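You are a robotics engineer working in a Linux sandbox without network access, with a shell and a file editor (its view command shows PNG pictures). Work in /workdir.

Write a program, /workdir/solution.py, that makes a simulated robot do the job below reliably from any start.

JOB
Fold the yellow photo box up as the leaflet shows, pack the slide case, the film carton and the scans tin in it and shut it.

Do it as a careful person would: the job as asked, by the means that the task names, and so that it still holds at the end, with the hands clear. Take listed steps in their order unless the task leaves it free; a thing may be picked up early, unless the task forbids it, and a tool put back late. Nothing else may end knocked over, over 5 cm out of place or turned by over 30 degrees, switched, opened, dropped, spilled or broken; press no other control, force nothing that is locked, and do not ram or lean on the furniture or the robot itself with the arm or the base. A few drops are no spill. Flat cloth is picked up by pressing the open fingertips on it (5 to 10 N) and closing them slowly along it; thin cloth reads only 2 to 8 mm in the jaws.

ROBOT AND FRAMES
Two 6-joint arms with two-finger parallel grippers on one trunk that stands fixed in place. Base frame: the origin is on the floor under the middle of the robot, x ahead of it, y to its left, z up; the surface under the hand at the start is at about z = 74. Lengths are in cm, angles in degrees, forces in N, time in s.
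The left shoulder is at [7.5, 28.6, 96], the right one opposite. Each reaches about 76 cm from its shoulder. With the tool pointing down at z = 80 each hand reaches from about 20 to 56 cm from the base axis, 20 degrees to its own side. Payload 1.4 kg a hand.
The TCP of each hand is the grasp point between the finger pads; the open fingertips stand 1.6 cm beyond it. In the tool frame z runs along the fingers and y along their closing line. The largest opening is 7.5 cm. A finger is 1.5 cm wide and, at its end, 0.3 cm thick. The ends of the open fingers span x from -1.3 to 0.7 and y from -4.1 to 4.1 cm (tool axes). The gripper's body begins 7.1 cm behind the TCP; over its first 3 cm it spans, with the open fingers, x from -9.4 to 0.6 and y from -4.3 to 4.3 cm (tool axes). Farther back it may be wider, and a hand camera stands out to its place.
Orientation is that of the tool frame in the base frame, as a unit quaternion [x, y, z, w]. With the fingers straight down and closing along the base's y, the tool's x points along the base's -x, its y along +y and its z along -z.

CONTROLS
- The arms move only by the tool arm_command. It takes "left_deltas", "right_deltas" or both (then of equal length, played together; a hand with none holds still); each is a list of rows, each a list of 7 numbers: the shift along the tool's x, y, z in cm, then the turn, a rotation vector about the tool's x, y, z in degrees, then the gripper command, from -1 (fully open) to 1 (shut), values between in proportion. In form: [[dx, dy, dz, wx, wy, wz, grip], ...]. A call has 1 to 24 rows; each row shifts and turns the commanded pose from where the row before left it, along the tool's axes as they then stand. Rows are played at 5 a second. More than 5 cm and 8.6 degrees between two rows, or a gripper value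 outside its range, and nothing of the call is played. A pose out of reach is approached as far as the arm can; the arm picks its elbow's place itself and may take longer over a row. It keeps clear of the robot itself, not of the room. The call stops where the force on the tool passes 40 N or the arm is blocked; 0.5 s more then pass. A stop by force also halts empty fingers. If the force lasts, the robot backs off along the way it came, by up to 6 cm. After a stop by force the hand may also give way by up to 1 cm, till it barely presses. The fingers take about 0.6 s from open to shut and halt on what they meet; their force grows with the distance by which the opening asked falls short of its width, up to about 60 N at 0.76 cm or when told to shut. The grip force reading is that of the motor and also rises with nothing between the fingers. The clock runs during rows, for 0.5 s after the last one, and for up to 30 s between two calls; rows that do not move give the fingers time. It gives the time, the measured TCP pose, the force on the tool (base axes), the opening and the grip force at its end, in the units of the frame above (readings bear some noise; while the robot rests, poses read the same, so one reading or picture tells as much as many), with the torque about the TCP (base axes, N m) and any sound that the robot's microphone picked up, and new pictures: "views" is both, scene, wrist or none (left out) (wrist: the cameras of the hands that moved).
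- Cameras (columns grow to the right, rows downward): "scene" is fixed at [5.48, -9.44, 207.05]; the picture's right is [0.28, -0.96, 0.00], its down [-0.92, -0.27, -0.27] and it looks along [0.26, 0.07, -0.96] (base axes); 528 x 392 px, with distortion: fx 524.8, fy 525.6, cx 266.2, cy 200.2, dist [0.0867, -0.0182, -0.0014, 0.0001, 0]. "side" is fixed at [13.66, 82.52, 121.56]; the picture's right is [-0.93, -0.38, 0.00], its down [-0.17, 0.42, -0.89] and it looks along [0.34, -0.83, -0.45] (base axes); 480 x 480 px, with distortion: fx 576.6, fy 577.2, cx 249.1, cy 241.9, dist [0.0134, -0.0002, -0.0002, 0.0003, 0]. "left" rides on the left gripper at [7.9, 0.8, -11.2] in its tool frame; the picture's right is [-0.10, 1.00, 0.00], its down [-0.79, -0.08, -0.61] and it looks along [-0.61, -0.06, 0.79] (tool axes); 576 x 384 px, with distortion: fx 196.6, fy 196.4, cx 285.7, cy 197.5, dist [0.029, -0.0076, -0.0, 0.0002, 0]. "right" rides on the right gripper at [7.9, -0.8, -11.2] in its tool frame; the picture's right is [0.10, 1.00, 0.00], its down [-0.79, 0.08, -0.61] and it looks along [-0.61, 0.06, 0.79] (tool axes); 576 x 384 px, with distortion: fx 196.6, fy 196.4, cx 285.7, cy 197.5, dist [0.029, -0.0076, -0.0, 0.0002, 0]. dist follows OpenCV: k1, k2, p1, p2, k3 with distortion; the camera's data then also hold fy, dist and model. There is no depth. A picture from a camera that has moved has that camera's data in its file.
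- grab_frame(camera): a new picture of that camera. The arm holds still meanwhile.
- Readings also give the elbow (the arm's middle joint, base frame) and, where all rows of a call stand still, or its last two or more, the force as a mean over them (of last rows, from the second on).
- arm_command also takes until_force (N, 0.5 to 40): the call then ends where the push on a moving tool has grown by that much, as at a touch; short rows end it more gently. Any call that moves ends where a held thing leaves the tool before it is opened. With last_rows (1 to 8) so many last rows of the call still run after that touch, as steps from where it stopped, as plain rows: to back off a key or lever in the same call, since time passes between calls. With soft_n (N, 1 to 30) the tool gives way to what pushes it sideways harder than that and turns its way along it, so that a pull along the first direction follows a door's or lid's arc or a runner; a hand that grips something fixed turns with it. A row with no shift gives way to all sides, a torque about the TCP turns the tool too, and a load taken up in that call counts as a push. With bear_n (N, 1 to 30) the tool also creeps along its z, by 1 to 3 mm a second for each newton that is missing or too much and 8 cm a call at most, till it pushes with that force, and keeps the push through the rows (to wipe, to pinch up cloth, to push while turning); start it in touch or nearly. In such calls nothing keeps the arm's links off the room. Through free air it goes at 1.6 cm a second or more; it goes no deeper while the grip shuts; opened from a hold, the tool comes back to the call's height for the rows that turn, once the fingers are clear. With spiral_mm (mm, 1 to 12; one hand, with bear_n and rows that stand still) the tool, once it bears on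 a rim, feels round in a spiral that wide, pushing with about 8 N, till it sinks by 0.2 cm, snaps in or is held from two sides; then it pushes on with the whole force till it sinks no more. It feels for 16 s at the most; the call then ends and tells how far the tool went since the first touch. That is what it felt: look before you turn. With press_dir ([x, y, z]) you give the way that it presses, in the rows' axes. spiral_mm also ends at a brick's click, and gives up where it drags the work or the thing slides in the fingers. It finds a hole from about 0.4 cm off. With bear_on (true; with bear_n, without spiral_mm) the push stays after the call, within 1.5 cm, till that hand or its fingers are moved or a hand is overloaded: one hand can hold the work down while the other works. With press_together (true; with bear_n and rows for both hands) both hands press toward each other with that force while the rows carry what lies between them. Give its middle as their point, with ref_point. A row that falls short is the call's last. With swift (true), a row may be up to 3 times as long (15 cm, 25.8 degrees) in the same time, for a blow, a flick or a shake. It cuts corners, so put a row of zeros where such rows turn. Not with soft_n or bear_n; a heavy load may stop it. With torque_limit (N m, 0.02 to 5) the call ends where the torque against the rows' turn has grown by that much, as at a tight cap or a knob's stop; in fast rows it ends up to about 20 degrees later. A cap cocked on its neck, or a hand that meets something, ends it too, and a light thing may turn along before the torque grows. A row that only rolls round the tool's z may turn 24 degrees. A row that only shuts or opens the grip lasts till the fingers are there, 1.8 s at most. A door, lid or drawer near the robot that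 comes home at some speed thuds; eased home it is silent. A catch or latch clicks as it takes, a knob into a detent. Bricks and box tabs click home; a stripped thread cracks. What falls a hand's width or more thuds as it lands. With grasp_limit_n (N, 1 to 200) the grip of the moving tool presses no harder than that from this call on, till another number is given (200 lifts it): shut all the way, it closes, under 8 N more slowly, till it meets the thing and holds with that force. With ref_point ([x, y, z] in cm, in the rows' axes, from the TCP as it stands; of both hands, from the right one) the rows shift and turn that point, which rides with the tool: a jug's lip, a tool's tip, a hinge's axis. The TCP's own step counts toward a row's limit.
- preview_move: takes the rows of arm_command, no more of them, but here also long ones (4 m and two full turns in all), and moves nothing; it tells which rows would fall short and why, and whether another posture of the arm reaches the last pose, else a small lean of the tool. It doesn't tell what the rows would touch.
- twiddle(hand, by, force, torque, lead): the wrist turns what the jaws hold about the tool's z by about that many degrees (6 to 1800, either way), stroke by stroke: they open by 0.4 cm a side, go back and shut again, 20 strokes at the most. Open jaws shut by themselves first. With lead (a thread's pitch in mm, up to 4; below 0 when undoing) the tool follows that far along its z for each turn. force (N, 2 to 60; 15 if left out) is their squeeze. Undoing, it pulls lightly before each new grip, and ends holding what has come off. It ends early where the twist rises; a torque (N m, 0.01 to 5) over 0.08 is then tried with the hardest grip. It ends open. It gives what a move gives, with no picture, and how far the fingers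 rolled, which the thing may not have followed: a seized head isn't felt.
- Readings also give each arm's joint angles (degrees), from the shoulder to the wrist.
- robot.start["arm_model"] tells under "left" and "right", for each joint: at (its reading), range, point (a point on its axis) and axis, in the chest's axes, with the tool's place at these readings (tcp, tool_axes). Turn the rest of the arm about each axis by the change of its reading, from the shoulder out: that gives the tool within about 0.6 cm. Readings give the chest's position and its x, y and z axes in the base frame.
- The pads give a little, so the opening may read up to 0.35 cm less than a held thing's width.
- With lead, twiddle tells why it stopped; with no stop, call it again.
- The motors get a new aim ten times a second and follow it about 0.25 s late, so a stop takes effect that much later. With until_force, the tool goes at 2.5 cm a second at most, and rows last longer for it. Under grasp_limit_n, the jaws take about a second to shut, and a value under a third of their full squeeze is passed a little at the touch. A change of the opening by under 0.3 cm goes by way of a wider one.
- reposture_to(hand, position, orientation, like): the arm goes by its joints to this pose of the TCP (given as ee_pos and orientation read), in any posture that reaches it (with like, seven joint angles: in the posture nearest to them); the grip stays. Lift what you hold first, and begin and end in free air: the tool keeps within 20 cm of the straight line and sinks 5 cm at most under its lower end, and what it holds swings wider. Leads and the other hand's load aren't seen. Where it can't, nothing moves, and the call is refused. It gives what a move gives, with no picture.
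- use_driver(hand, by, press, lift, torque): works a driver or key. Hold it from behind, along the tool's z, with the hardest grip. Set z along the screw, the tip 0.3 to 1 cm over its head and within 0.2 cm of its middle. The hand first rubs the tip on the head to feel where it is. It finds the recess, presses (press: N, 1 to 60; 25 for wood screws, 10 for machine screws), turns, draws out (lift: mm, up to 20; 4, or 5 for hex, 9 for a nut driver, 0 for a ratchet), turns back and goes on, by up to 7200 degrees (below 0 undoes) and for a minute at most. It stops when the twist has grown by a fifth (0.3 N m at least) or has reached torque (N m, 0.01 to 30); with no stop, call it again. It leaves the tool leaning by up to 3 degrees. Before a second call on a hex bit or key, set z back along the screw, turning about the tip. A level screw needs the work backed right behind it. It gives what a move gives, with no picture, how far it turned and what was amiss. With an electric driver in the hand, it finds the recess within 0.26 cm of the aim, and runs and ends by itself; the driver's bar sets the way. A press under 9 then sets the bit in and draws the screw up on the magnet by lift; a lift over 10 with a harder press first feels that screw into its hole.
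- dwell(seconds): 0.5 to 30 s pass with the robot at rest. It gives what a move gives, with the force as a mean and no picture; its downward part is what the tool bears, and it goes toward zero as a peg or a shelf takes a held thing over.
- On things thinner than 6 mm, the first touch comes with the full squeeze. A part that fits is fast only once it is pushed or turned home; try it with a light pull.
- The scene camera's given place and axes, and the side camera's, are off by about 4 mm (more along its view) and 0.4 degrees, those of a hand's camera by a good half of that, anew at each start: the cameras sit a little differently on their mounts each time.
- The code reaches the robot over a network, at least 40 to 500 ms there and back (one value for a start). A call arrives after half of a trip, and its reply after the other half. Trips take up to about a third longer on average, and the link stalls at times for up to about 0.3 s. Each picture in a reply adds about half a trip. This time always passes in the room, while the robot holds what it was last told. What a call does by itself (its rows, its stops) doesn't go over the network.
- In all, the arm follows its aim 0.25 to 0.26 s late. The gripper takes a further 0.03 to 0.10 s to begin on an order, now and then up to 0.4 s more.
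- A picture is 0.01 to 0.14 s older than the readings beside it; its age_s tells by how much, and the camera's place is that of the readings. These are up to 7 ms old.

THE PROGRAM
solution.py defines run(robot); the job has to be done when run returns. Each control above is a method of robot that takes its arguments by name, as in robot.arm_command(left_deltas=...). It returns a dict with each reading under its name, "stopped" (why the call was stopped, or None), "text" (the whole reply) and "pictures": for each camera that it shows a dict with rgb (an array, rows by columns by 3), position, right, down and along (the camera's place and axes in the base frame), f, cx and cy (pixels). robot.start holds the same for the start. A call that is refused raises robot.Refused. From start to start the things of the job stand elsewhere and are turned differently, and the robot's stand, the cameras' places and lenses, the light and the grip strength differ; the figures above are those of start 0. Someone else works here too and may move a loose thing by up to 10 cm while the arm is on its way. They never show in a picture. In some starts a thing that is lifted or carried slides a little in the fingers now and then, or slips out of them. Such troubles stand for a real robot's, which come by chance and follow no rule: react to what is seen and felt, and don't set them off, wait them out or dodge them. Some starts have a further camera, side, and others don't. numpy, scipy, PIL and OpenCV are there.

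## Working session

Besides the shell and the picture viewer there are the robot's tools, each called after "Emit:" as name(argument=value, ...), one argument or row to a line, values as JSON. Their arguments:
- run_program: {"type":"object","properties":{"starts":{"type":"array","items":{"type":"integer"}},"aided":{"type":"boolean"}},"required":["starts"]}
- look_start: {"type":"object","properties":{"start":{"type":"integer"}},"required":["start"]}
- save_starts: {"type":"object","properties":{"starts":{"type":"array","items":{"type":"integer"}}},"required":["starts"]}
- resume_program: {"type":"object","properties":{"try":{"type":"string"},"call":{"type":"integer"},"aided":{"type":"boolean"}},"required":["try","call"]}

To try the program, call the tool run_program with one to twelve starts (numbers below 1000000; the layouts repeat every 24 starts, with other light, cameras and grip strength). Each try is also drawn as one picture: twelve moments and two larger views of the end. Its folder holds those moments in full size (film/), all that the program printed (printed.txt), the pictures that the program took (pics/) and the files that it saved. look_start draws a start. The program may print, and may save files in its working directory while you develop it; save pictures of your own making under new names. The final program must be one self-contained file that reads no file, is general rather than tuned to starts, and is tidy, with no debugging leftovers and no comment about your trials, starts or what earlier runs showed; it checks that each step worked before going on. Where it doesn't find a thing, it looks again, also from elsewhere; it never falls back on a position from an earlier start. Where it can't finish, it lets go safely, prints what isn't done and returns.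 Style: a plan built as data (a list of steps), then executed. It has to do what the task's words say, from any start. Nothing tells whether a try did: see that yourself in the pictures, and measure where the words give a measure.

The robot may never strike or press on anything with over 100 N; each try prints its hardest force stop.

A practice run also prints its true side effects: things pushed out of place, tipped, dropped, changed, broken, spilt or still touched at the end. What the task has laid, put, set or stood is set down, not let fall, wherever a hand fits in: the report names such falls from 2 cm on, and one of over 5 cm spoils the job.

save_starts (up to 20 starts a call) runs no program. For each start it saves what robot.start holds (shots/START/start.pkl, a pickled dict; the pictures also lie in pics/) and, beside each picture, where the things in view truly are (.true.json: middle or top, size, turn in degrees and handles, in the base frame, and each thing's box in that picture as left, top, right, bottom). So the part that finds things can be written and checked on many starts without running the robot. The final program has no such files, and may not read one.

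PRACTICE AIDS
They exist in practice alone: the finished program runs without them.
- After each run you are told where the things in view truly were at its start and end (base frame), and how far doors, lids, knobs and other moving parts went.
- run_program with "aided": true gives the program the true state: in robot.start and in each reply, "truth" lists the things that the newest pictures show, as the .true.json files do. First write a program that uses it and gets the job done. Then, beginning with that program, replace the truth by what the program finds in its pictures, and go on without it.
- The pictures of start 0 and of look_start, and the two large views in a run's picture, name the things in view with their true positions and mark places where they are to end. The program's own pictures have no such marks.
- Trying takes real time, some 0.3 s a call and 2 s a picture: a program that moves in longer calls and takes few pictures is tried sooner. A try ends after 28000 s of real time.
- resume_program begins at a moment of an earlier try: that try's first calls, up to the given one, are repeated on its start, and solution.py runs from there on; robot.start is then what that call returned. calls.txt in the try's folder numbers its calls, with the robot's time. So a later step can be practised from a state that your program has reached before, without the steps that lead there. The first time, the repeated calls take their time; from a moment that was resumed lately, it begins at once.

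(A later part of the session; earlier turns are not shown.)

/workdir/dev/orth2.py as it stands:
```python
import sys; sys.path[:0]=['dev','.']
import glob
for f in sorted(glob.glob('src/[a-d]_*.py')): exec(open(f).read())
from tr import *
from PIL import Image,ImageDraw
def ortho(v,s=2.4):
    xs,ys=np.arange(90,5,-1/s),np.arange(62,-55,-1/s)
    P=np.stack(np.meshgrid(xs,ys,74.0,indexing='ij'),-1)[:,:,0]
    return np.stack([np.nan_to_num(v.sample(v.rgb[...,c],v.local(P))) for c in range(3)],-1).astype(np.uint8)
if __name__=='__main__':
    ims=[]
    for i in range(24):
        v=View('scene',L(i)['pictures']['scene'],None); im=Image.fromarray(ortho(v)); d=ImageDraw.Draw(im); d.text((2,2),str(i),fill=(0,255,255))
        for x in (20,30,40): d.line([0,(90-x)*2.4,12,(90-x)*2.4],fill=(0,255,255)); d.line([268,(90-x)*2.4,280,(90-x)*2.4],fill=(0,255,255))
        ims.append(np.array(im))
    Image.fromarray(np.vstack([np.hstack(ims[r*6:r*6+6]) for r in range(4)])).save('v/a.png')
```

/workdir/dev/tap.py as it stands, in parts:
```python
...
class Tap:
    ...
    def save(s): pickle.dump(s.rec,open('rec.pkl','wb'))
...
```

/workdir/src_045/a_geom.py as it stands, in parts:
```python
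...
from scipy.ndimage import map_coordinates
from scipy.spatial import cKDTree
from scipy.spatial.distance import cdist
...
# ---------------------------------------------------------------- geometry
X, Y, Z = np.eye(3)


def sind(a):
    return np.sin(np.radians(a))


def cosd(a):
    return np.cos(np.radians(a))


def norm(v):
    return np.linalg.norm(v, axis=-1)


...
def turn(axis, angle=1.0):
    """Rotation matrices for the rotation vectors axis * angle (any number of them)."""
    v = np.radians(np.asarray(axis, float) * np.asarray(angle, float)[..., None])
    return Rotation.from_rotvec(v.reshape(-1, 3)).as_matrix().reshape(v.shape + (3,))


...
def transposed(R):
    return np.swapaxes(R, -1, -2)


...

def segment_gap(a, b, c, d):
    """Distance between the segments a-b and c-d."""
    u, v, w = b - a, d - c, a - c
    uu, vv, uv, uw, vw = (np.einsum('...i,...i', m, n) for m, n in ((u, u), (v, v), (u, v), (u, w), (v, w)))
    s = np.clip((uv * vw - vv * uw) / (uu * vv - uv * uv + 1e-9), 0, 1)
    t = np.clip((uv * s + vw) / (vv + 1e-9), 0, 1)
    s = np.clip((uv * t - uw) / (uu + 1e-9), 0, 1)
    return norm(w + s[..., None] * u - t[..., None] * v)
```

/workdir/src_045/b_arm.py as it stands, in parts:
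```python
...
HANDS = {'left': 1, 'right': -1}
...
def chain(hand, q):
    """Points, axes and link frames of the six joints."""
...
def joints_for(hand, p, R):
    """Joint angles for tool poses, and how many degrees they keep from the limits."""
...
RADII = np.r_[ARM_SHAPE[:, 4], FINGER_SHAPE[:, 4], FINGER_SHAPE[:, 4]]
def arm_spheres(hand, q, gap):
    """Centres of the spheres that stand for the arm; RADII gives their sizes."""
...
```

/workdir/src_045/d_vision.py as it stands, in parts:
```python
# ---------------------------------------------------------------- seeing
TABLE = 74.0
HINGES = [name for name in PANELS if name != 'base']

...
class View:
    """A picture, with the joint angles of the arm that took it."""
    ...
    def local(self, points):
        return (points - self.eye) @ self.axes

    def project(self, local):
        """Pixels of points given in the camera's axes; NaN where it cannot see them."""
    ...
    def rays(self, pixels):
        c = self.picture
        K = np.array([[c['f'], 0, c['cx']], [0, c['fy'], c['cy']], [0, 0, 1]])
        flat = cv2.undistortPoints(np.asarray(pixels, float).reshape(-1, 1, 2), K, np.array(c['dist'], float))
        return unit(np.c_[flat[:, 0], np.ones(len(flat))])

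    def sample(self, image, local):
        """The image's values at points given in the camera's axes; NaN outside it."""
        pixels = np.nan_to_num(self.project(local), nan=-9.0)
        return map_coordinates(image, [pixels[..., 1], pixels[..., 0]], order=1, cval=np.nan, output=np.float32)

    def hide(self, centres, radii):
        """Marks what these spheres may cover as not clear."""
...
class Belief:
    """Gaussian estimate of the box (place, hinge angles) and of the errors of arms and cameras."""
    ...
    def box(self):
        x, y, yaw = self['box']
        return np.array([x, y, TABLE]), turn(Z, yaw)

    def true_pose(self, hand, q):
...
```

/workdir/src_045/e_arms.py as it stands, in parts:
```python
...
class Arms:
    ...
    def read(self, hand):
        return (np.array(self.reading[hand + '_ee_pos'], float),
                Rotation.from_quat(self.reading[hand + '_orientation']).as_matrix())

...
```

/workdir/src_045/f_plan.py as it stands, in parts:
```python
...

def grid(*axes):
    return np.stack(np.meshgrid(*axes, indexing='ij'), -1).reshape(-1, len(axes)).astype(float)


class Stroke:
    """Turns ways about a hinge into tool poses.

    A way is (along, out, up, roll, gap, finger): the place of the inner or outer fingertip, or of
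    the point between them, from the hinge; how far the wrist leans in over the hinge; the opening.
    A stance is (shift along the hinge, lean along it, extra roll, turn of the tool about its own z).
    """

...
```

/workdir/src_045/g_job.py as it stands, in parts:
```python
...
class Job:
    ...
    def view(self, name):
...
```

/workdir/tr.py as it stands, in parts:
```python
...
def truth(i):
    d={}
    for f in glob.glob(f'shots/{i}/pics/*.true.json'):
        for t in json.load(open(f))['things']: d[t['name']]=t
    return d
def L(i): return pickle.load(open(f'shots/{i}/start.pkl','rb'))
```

View /workdir/v/a.png

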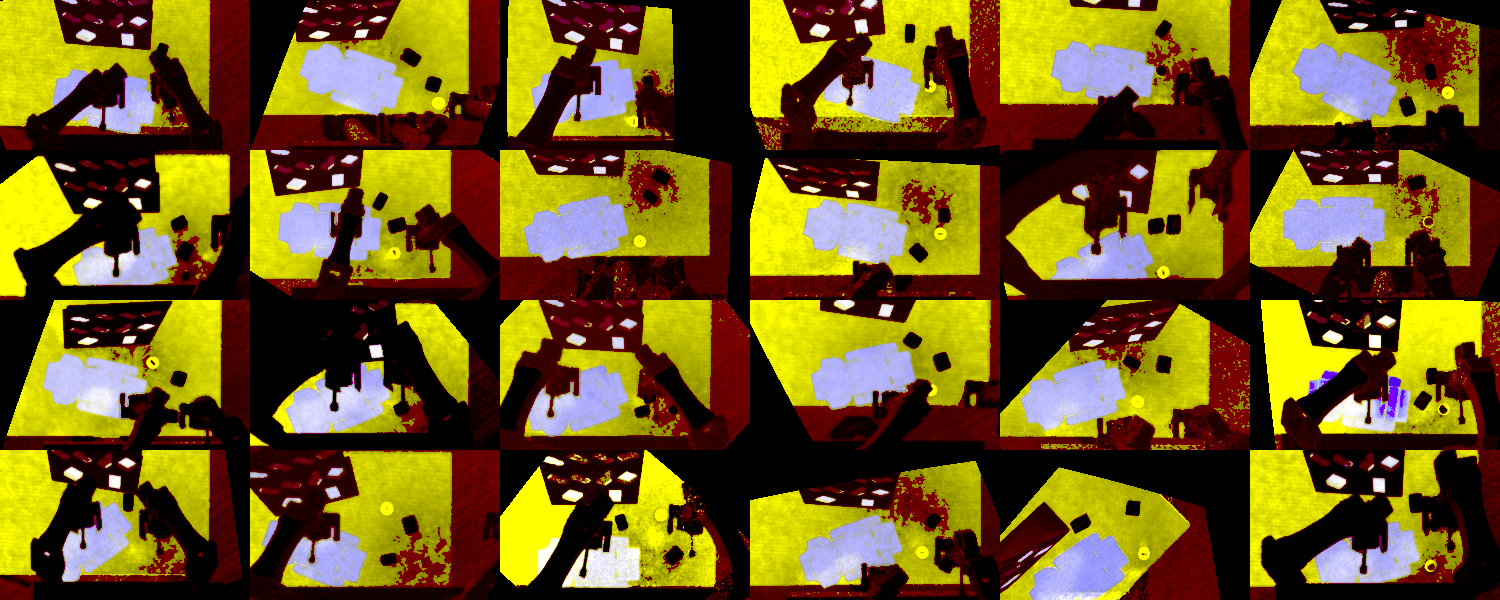

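```bash
cd /workdir && python3 - <<'E'
import re
s=open('src/a_geom.py').read()
s=s[:s.index('def segment_gap')]+'''def grid(*axes):
    return np.stack(np.meshgrid(*axes, indexing='ij'), -1).reshape(-1, len(axes)).astype(float)


def frame(place):
    """The pose of something that lies on the table at (x, y, yaw); any number of places."""
    place = np.asarray(place, float)
    return place * [1, 1, 0] + TABLE * Z, turn(Z, place[..., 2])


'''
s=s.replace('X, Y, Z = np.eye(3)\n','X, Y, Z = np.eye(3)\nTABLE = 74.0\n').replace('from scipy.spatial import cKDTree','from scipy.spatial import ConvexHull, cKDTree')
open('src/a_geom.py','w').write(s)
s=open('src/d_vision.py').read().replace('TABLE = 74.0\n','').replace('''        x, y, yaw = self['box']
        return np.array([x, y, TABLE]), turn(Z, yaw)
''','''        return frame(self['box'])
''')
open('src/d_vision.py','w').write(s)
s=open('src/f_plan.py').read()
s=re.sub(r'def grid\(\*axes\):\n.*\n\n\n','',s)
open('src/f_plan.py','w').write(s)
E
cat > src/d_wthings.py <<'E'
class Outline:
    """The convex outline of some points, seen from above."""

    def __init__(self, points):
        self.sides = ConvexHull(points[:, :2]).equations

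    def outside(self, points):
        """How far outside it the points lie; below zero within it."""
        return (points[..., :2] @ self.sides[:, :2].T + self.sides[:, 2]).max(-1)


def find_table(view, place):
    """The outline of the reddish wood that the box lies on."""
    spots = grid(np.arange(10, 85, 0.5), np.arange(-60, 65, 0.5), TABLE)
    red, green, yellow = (np.nan_to_num(view.sample(cv2.blur(image, (3, 3)), view.local(spots)))
                          for image in (view.rgb[..., 0], view.rgb[..., 1], view.yellow))
    near = (norm(spots[:, :2] - place[:2]) < 28) & (yellow < 0.1) & (red > 1.15 * green)
    warmth = (red - green) / np.sqrt(green + 10)
    wood = (warmth > 0.68 * np.median(warmth[near])) | (yellow > 0.5)
    wood = cv2.morphologyEx(wood.reshape(150, -1).astype(np.uint8), cv2.MORPH_OPEN, np.ones((7, 7)))
    return Outline(spots[wood.ravel() > 0])


class Thing:
    """One of the things to pack: a block, or a drum if it is round."""

    def __init__(self, name, size, colour, threshold, round_=False):
        self.name, self.size, self.colour, self.threshold, self.round = name, np.array(size), colour, threshold, round_
        way = np.arange(0, 360, 10)
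        rim = np.c_[cosd(way), sind(way), 0 * way] / 2 if round_ else grid([-0.5, 0.5], [-0.5, 0.5], [0])
        self.corners = np.vstack([rim, rim + Z]) * size
        body = grid(*[np.linspace(-0.5, 0.5, int(edge / 0.45) + 2) for edge in size])
        self.body = (body[norm(body[:, :2]) <= (0.51 if round_ else 1)] + Z / 2) * size
        self.place, self.floor = None, 0.0

    def points(self, place=None):
        p, R = frame(self.place if place is None else place)
        return p + self.floor * Z + self.body @ R.T

    def evidence(self, view):
        """How much each pixel has the thing's colour, and how much it is white like a label or a glare."""
        red, green, blue = np.moveaxis(view.rgb, -1, 0)
        own = np.clip((view.rgb @ self.colour / (3 * view.light + 20) - self.threshold) / 0.1, 0, 1) * (1 - view.yellow)
        wood = (red > 1.2 * green) & (view.yellow < 0.1) & (green > 40)
        white = np.clip(blue / np.percentile(blue[wood], 65) - 1.35, 0, 1) if wood.sum() > 500 else 0 * blue
        return own * view.clear, white * view.clear

    def silhouettes(self, view, places):
        p, R = frame(places)
        return view.project(view.local(p[:, None] + self.floor * Z + self.corners @ transposed(R)))

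    def fit(self, view, evidence, guess, span, hidden=0):
        """The place within span of the guess where the thing covers the most of its colours, and how well it does."""
        own, white = evidence
        image = (2 * np.minimum(own + white, 1) - view.clear) * (1 - hidden)
        sums = np.pad(image.cumsum(1), ((0, 0), (1, 0)))
        place, span, turns = np.array(guess, float), float(span), 90.0 * (not self.round)
        for count in (4, 2, 2, 2, 2):
            steps = np.linspace(-1, 1, 2 * count + 1)
            places = place + grid(steps * span, steps * span, np.unique(steps * turns))
            place = places[cover(sums, self.silhouettes(view, places)).argmax()]
            span, turns = span / count, turns / count
        shape = self.silhouettes(view, place[None])
        area, coloured, total = (cover(np.pad(part.cumsum(1), ((0, 0), (1, 0))), shape)[0] for part in (np.ones_like(own), own, image))
        middle = np.nanmean(shape, 1, keepdims=True)
        around = cover(np.pad(np.maximum(image, 0).cumsum(1), ((0, 0), (1, 0))), np.vstack([shape, middle + 1.4 * (shape - middle)]))
        return place, (total - around[1] + around[0] + min(2 * coloured, 0.3 * area)) / max(area, 30)

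    def candidates(self, view):
        """The places in the whole view that look like the thing, with their merits."""
        own, white = evidence = self.evidence(view)
        patches = cv2.morphologyEx((own + white > 0.55).astype(np.uint8), cv2.MORPH_OPEN, np.ones((3, 3)))
        _, _, stats, middles = cv2.connectedComponentsWithStats(patches)
        found = []
        for area, middle in zip(stats[1:, cv2.CC_STAT_AREA], middles[1:]):
            ray = view.axes @ view.rays(middle)[0]
            distance = (TABLE + self.size[2] - view.eye[2]) / min(ray[2], -0.2)
            if 5 < area * (distance / view.picture['f']) ** 2 < 130:
                found.append(self.fit(view, evidence, (view.eye + distance * ray) * [1, 1, 0], 3))
        return found


def cover(sums, shapes):
    """For each convex shape, given by pixels on and in it, the sum of an image over it; sums adds up along its rows."""
    totals = np.zeros(len(shapes))
    for i, shape in enumerate(shapes):
        if np.isfinite(shape).all():
            hull = cv2.convexHull(shape.astype(np.float32))[:, 0]
            hull = np.roll(hull, -hull[:, 1].argmin(), 0)
            low = hull[:, 1].argmax()
            rows = np.arange(max(int(hull[0, 1]) + 1, 0), min(int(hull[low, 1]) + 1, len(sums)))
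            ends = [np.interp(rows, side[:, 1], side[:, 0]) + 0.5 for side in (hull[:low + 1], np.roll(hull[::-1], 1, 0)[:len(hull) - low + 1])]
            values = map_coordinates(sums, [[rows, rows], np.clip(np.sort(ends, 0), 0, sums.shape[1] - 1)], order=1)
            totals[i] = (values[1] - values[0]).sum()
    return totals


def make_things():
    return [Thing('slide case', (7.5, 5.5, 2.2), (-1, 0, 1), 0.0), Thing('film carton', (6.0, 3.8, 3.8), (-0.8, 1, -0.2), 0.02),
            Thing('scans tin', (5.0, 5.0, 1.9), (1, -1.3, 0.3), 0.17, round_=True)]


E
cat > dev/th1.py <<'E'
import sys,time; sys.path[:0]=['dev','.']
from orth2 import *
np.set_printoptions(suppress=True,precision=2,linewidth=200)
ims=[]
for i in range(24):
    st=L(i); t=truth(i); B=Belief(st); v=View('scene',st['pictures']['scene'],None)
    T=find_table(v,np.array(t['yellow photo box']['centre']))
    for h in HANDS:
        q=joints_for(h,np.array(st[h+'_ee_pos']),Rotation.from_quat(st[h+'_orientation']).as_matrix())[0]
        v.hide(arm_spheres(h,q,7.5),RADII+1.5); pv=chain(h,q)[0]; v.hide(np.vstack([np.linspace(pv[k], pv[k + 1], 7) for k in (1, 2)]), np.full(14, 6.5))
    s=2.4; im=ortho(v); P=np.stack(np.meshgrid(np.arange(90,5,-1/s),np.arange(62,-55,-1/s),indexing='ij'),-1)
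    im[abs(T.outside(P))<.25]=(0,255,255); ims.append(im); out=f'{i:2d}'; t0=time.time()
    for th in make_things():
        c=sorted(th.candidates(v),key=lambda c:-c[1]); tr=t[th.name]; tp=np.r_[tr['centre'][:2],tr['yaw']]
        good=[k for k in c if norm(k[0][:2]-tp[:2])<3]; bad=[k[1] for k in c if norm(k[0][:2]-tp[:2])>=3 and T.outside(k[0])<0]
        if good: e=good[0][0]-tp; e[2]=0 if th.round else (e[2]+90)%180-90; out+=' | %4.1f %4.1f %4.0f m%5.2f'%(*e,good[0][1])
        else: out+=' |'+' '*22
        out+=' (%5.2f)'%max(bad+[-1])
    print(out,'%.1fs'%(time.time()-t0))
Image.fromarray(np.vstack([np.hstack(ims[r*6:r*6+6]) for r in range(4)])).save('v/a.png')
E
python3 dev/th1.py
```

```text
 0 |                       (-1.00) |                       (-1.00) |                       (-1.00) 0.0s
 1 |  0.4 -0.0    2 m 0.99 (-1.00) |  0.4  0.2   -2 m 1.13 ( 0.63) |  0.3 -0.2    0 m 0.83 ( 0.54) 0.3s
 2 |                       (-1.00) |                       (-1.00) | -0.2  0.2    0 m 0.60 (-1.00) 0.0s
 3 |                       (-1.00) |  0.1  0.2    1 m 1.14 (-1.00) |                       (-1.00) 0.1s
 4 |                       (-0.05) |  0.6 -0.1   -2 m 1.13 ( 0.34) |  0.8 -0.2    0 m 0.77 (-1.00) 0.4s
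 5 | -0.4  0.3    1 m 1.20 ( 0.52) | -0.2  0.0   -1 m 1.18 ( 0.72) | -0.3  0.1    0 m 0.97 ( 0.53) 1.1s
 6 |  0.3 -0.0    0 m 1.23 ( 0.44) |  0.4  0.1   -3 m 1.01 ( 0.68) |  0.3  0.1    0 m 0.86 ( 0.50) 0.5s
 7 | -0.9 -0.9   -2 m 1.08 (-1.00) | -0.9 -0.3   -2 m 1.18 ( 0.78) |                       ( 0.62) 0.3s
 8 | -0.3 -0.1    0 m 1.07 ( 0.14) | -0.3 -0.1    1 m 0.87 ( 0.70) | -0.3 -0.2    0 m 0.98 ( 0.52) 1.8s
 9 |  0.0 -0.3    0 m 1.17 ( 0.12) |  0.1 -0.3   -2 m 0.51 ( 0.46) |                       ( 0.42) 1.1s
10 |  1.8 -1.0   -2 m 1.02 (-1.00) |  1.7 -0.7   -1 m 1.17 ( 0.26) |                       ( 0.43) 1.3s
11 | -0.2 -0.3   -0 m 1.18 ( 0.14) |                       ( 0.76) | -0.5 -0.3    0 m 0.75 ( 0.47) 0.5s
12 |                       (-0.53) | -0.6 -0.9    2 m 1.19 (-0.34) | -0.6 -0.8    0 m 0.08 (-1.00) 0.2s
13 |                       ( 0.54) |                       ( 0.62) |                       ( 0.53) 0.3s
14 |                       (-0.00) |                       (-0.06) |                       (-0.08) 0.3s
15 |  0.4 -0.3    9 m 1.03 (-1.00) |  0.3 -0.0   -2 m 1.12 ( 0.56) |                       ( 0.44) 0.2s
16 | -1.2 -0.4   -2 m 0.98 (-0.19) | -0.9  0.3    3 m 0.91 ( 0.53) | -1.0  0.3    0 m 0.75 ( 0.41) 0.4s
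17 |  1.1 -0.7   -0 m 0.79 ( 0.10) |                       ( 0.27) |  1.2 -0.4    0 m 0.34 ( 0.07) 0.3s
18 |                       (-0.05) |  0.9  0.2   -2 m 1.19 (-1.00) |                       (-1.00) 0.1s
19 |  1.0 -0.5   -0 m 1.21 (-1.00) |  0.6 -0.2   -1 m 0.89 ( 0.80) |  1.1 -0.3    0 m 1.15 ( 0.55) 0.4s
20 | -0.0  1.6   -2 m 1.17 (-1.00) |  0.3  1.8    1 m 1.03 ( 0.76) |  0.1  1.7    0 m 0.84 ( 0.45) 0.2s
21 |                       ( 0.09) |  0.4 -0.7    0 m 0.98 (-1.00) |  0.3 -0.9    0 m 0.75 ( 0.09) 0.2s
22 | -1.5  0.1    7 m 0.85 ( 0.34) | -0.8 -0.1   -2 m 1.03 ( 0.69) | -1.6 -0.2    0 m 0.45 ( 0.52) 0.9s
23 |  0.6  0.6   -0 m 1.04 (-0.00) |                       ( 0.85) |  0.3  0.5    0 m 0.73 ( 0.47) 0.7s
```

View /workdir/v/a.png

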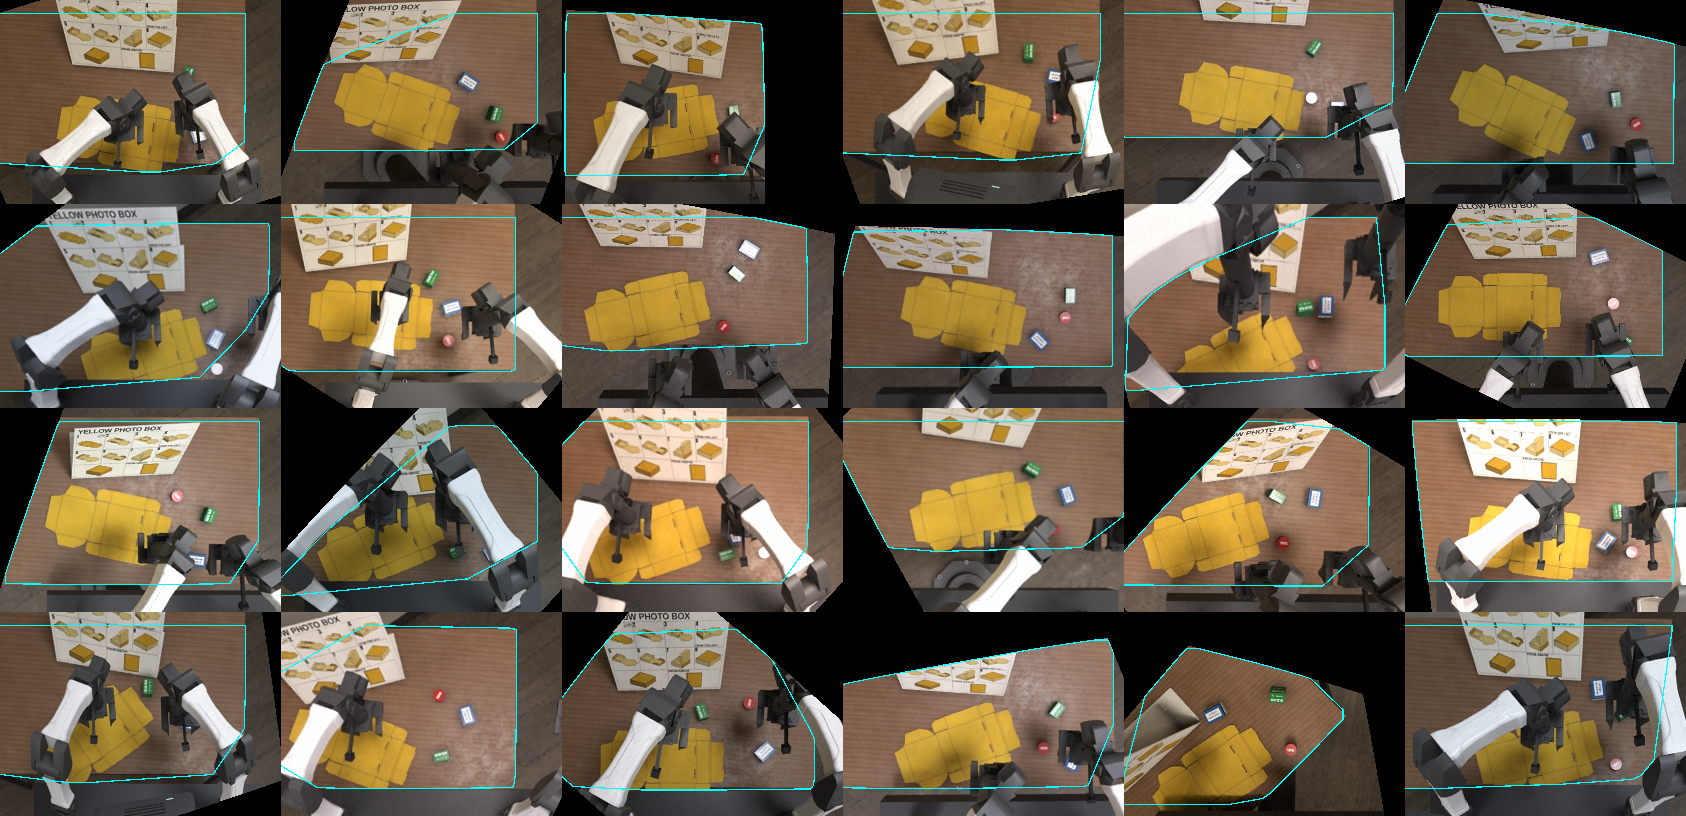

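```bash
cd /workdir && python3 - <<'E'
s=open('src/d_wthings.py').read()
a=s.index('    def evidence'); b=s.index('    def silhouettes')
s=s[:a]+'''    def evidence(self, view):
        """How much each pixel has the thing's colour, and how much it is white like a label or a glare."""
        smooth = cv2.GaussianBlur(view.rgb, (0, 0), 0.7)
        red, green, blue = np.moveaxis(smooth, -1, 0)
        wood = (red > 1.12 * green) & (red < 1.8 * green) & (green > 1.08 * blue) & (view.yellow < 0.1) & (green > 40)
        hue = (smooth @ self.colour / (smooth.sum(-1) + 30)).astype(np.float32)
        hue -= max(np.median(hue[wood]), 0) + 0.015 if wood.any() else 0.08
        own = np.clip(hue / np.maximum(cv2.dilate(hue, np.ones((5, 5))), 0.05), 0, 1) * (1 - view.yellow) * (green + red + blue > 60)
        usual = (cv2.blur(blue * wood, (71, 71)) + 0.02 * np.median(blue[wood] if wood.any() else blue)) / (cv2.blur(wood * 1.0, (71, 71)) + 0.02)
        white = np.clip((blue / usual - 1.2) / 0.6, 0, 1)
        return np.minimum(1.4 * own, 1) * view.clear, white * view.clear

'''+s[b:]
s=s.replace('def __init__(self, name, size, colour, threshold, round_=False):','def __init__(self, name, size, colour, round_=False):').replace('self.name, self.size, self.colour, self.threshold, self.round = name, np.array(size), colour, threshold, round_','self.name, self.size, self.colour, self.round = name, np.array(size), colour, round_')
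a=s.index('def make_things')
s=s[:a]+'''def make_things():
    return [Thing('slide case', (7.5, 5.5, 2.2), (-0.7, -0.1, 0.7)), Thing('film carton', (6.0, 3.8, 3.8), (-0.7, 1, -0.3)),
            Thing('scans tin', (5.0, 5.0, 1.9), (1, -2, 1), round_=True)]


'''
s=s.replace("wood = (warmth > 0.68 * np.median(warmth[near])) | (yellow > 0.5)","wood = (warmth > 0.68 * np.median(warmth[near])) & (yellow < 0.1)")
open('src/d_wthings.py','w').write(s)
E
python3 dev/th1.py
```

```text
 0 |                       (-1.00) |                       (-1.00) |                       (-1.00) 0.4s
 1 |  0.3 -0.2    5 m 0.89 (-1.00) |  0.4  0.2   -2 m 1.09 ( 0.76) |  0.4 -0.2    0 m 0.95 ( 0.61) 0.5s
 2 |                       (-1.00) |                       (-1.00) | -0.3  0.3    0 m 0.97 (-1.00) 0.1s
 3 |                       (-0.71) |  0.1  0.1    1 m 1.14 (-1.00) |                       (-0.26) 0.5s
 4 |                       (-0.14) |  0.6 -0.1   -2 m 1.11 ( 0.30) |  0.3  0.0    0 m 1.06 (-1.00) 0.7s
 5 | -0.5  0.3   -1 m 1.14 (-0.10) | -0.1  0.1    0 m 1.23 ( 0.87) | -0.4  0.0    0 m 1.17 ( 0.68) 0.4s
 6 |  0.4 -0.0    0 m 1.20 (-1.00) |  0.4  0.1   -3 m 1.06 (-1.00) |  0.3 -0.0    0 m 0.90 ( 0.32) 0.9s
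 7 | -0.9 -1.1   -2 m 0.99 (-0.34) | -0.9 -0.3   -2 m 1.15 ( 0.74) | -1.0 -0.4    0 m 1.22 ( 0.63) 1.3s
 8 | -0.3 -0.2    0 m 0.76 ( 0.05) | -0.2 -0.2    2 m 0.95 ( 0.68) | -0.5 -0.2    0 m 1.12 ( 0.53) 0.5s
 9 | -0.1 -0.4    0 m 1.08 ( 0.02) |  0.1 -0.4   -2 m 0.72 ( 0.85) |  0.2 -0.3    0 m 1.24 ( 0.57) 0.4s
10 |  1.9 -1.1   -5 m 0.97 (-1.00) |  1.7 -0.8   -1 m 1.14 ( 0.59) |  1.2 -0.8    0 m 1.21 ( 0.68) 0.9s
11 | -0.3 -0.3   -0 m 0.98 ( 0.15) |                       ( 0.64) | -0.4 -0.4    0 m 1.22 ( 0.49) 0.3s
12 |                       (-1.00) | -0.5 -0.9    2 m 1.10 (-1.00) | -0.5 -1.0    0 m 1.20 (-1.00) 0.2s
13 |                       (-1.00) |                       (-1.00) |                       (-1.00) 0.3s
14 |                       (-1.00) |  0.3 -0.2    0 m 0.97 (-0.18) |                       (-0.18) 1.5s
15 |  0.3 -0.3    9 m 0.92 (-1.00) |  0.3 -0.1    0 m 1.08 ( 0.59) |                       ( 0.51) 0.3s
16 | -1.2 -0.5   -2 m 0.89 (-0.17) | -0.9  0.3    2 m 1.05 ( 0.62) | -1.0  0.3    0 m 0.90 ( 0.55) 0.6s
17 |  1.1 -0.7   -3 m 0.94 ( 0.22) |                       ( 0.79) |  0.9 -0.6    0 m 1.20 ( 0.59) 0.6s
18 |                       (-0.23) |  0.9  0.3   -2 m 1.09 (-1.00) |                       (-0.34) 0.4s
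19 |  1.0 -0.5   -0 m 1.03 (-1.00) |  0.7 -0.2   -1 m 1.14 ( 0.83) |  1.1 -0.3    0 m 1.15 ( 0.51) 1.0s
20 |  0.1  1.6    1 m 0.88 (-1.00) |  0.3  1.8    1 m 1.04 ( 0.75) |  0.2  1.6    0 m 1.17 ( 0.36) 0.4s
21 |                       (-0.26) |  0.4 -0.7    0 m 1.10 (-1.00) |  0.3 -0.9    0 m 1.18 ( 0.27) 0.3s
22 | -1.2 -0.2    7 m 0.91 ( 0.60) | -0.8 -0.1   -2 m 1.01 ( 0.99) | -1.3 -0.2    0 m 0.95 ( 0.60) 0.4s
23 |  0.5  0.5    1 m 0.95 (-0.18) |                       ( 0.84) |  0.2  0.4    0 m 1.23 ( 0.59) 0.6s
```

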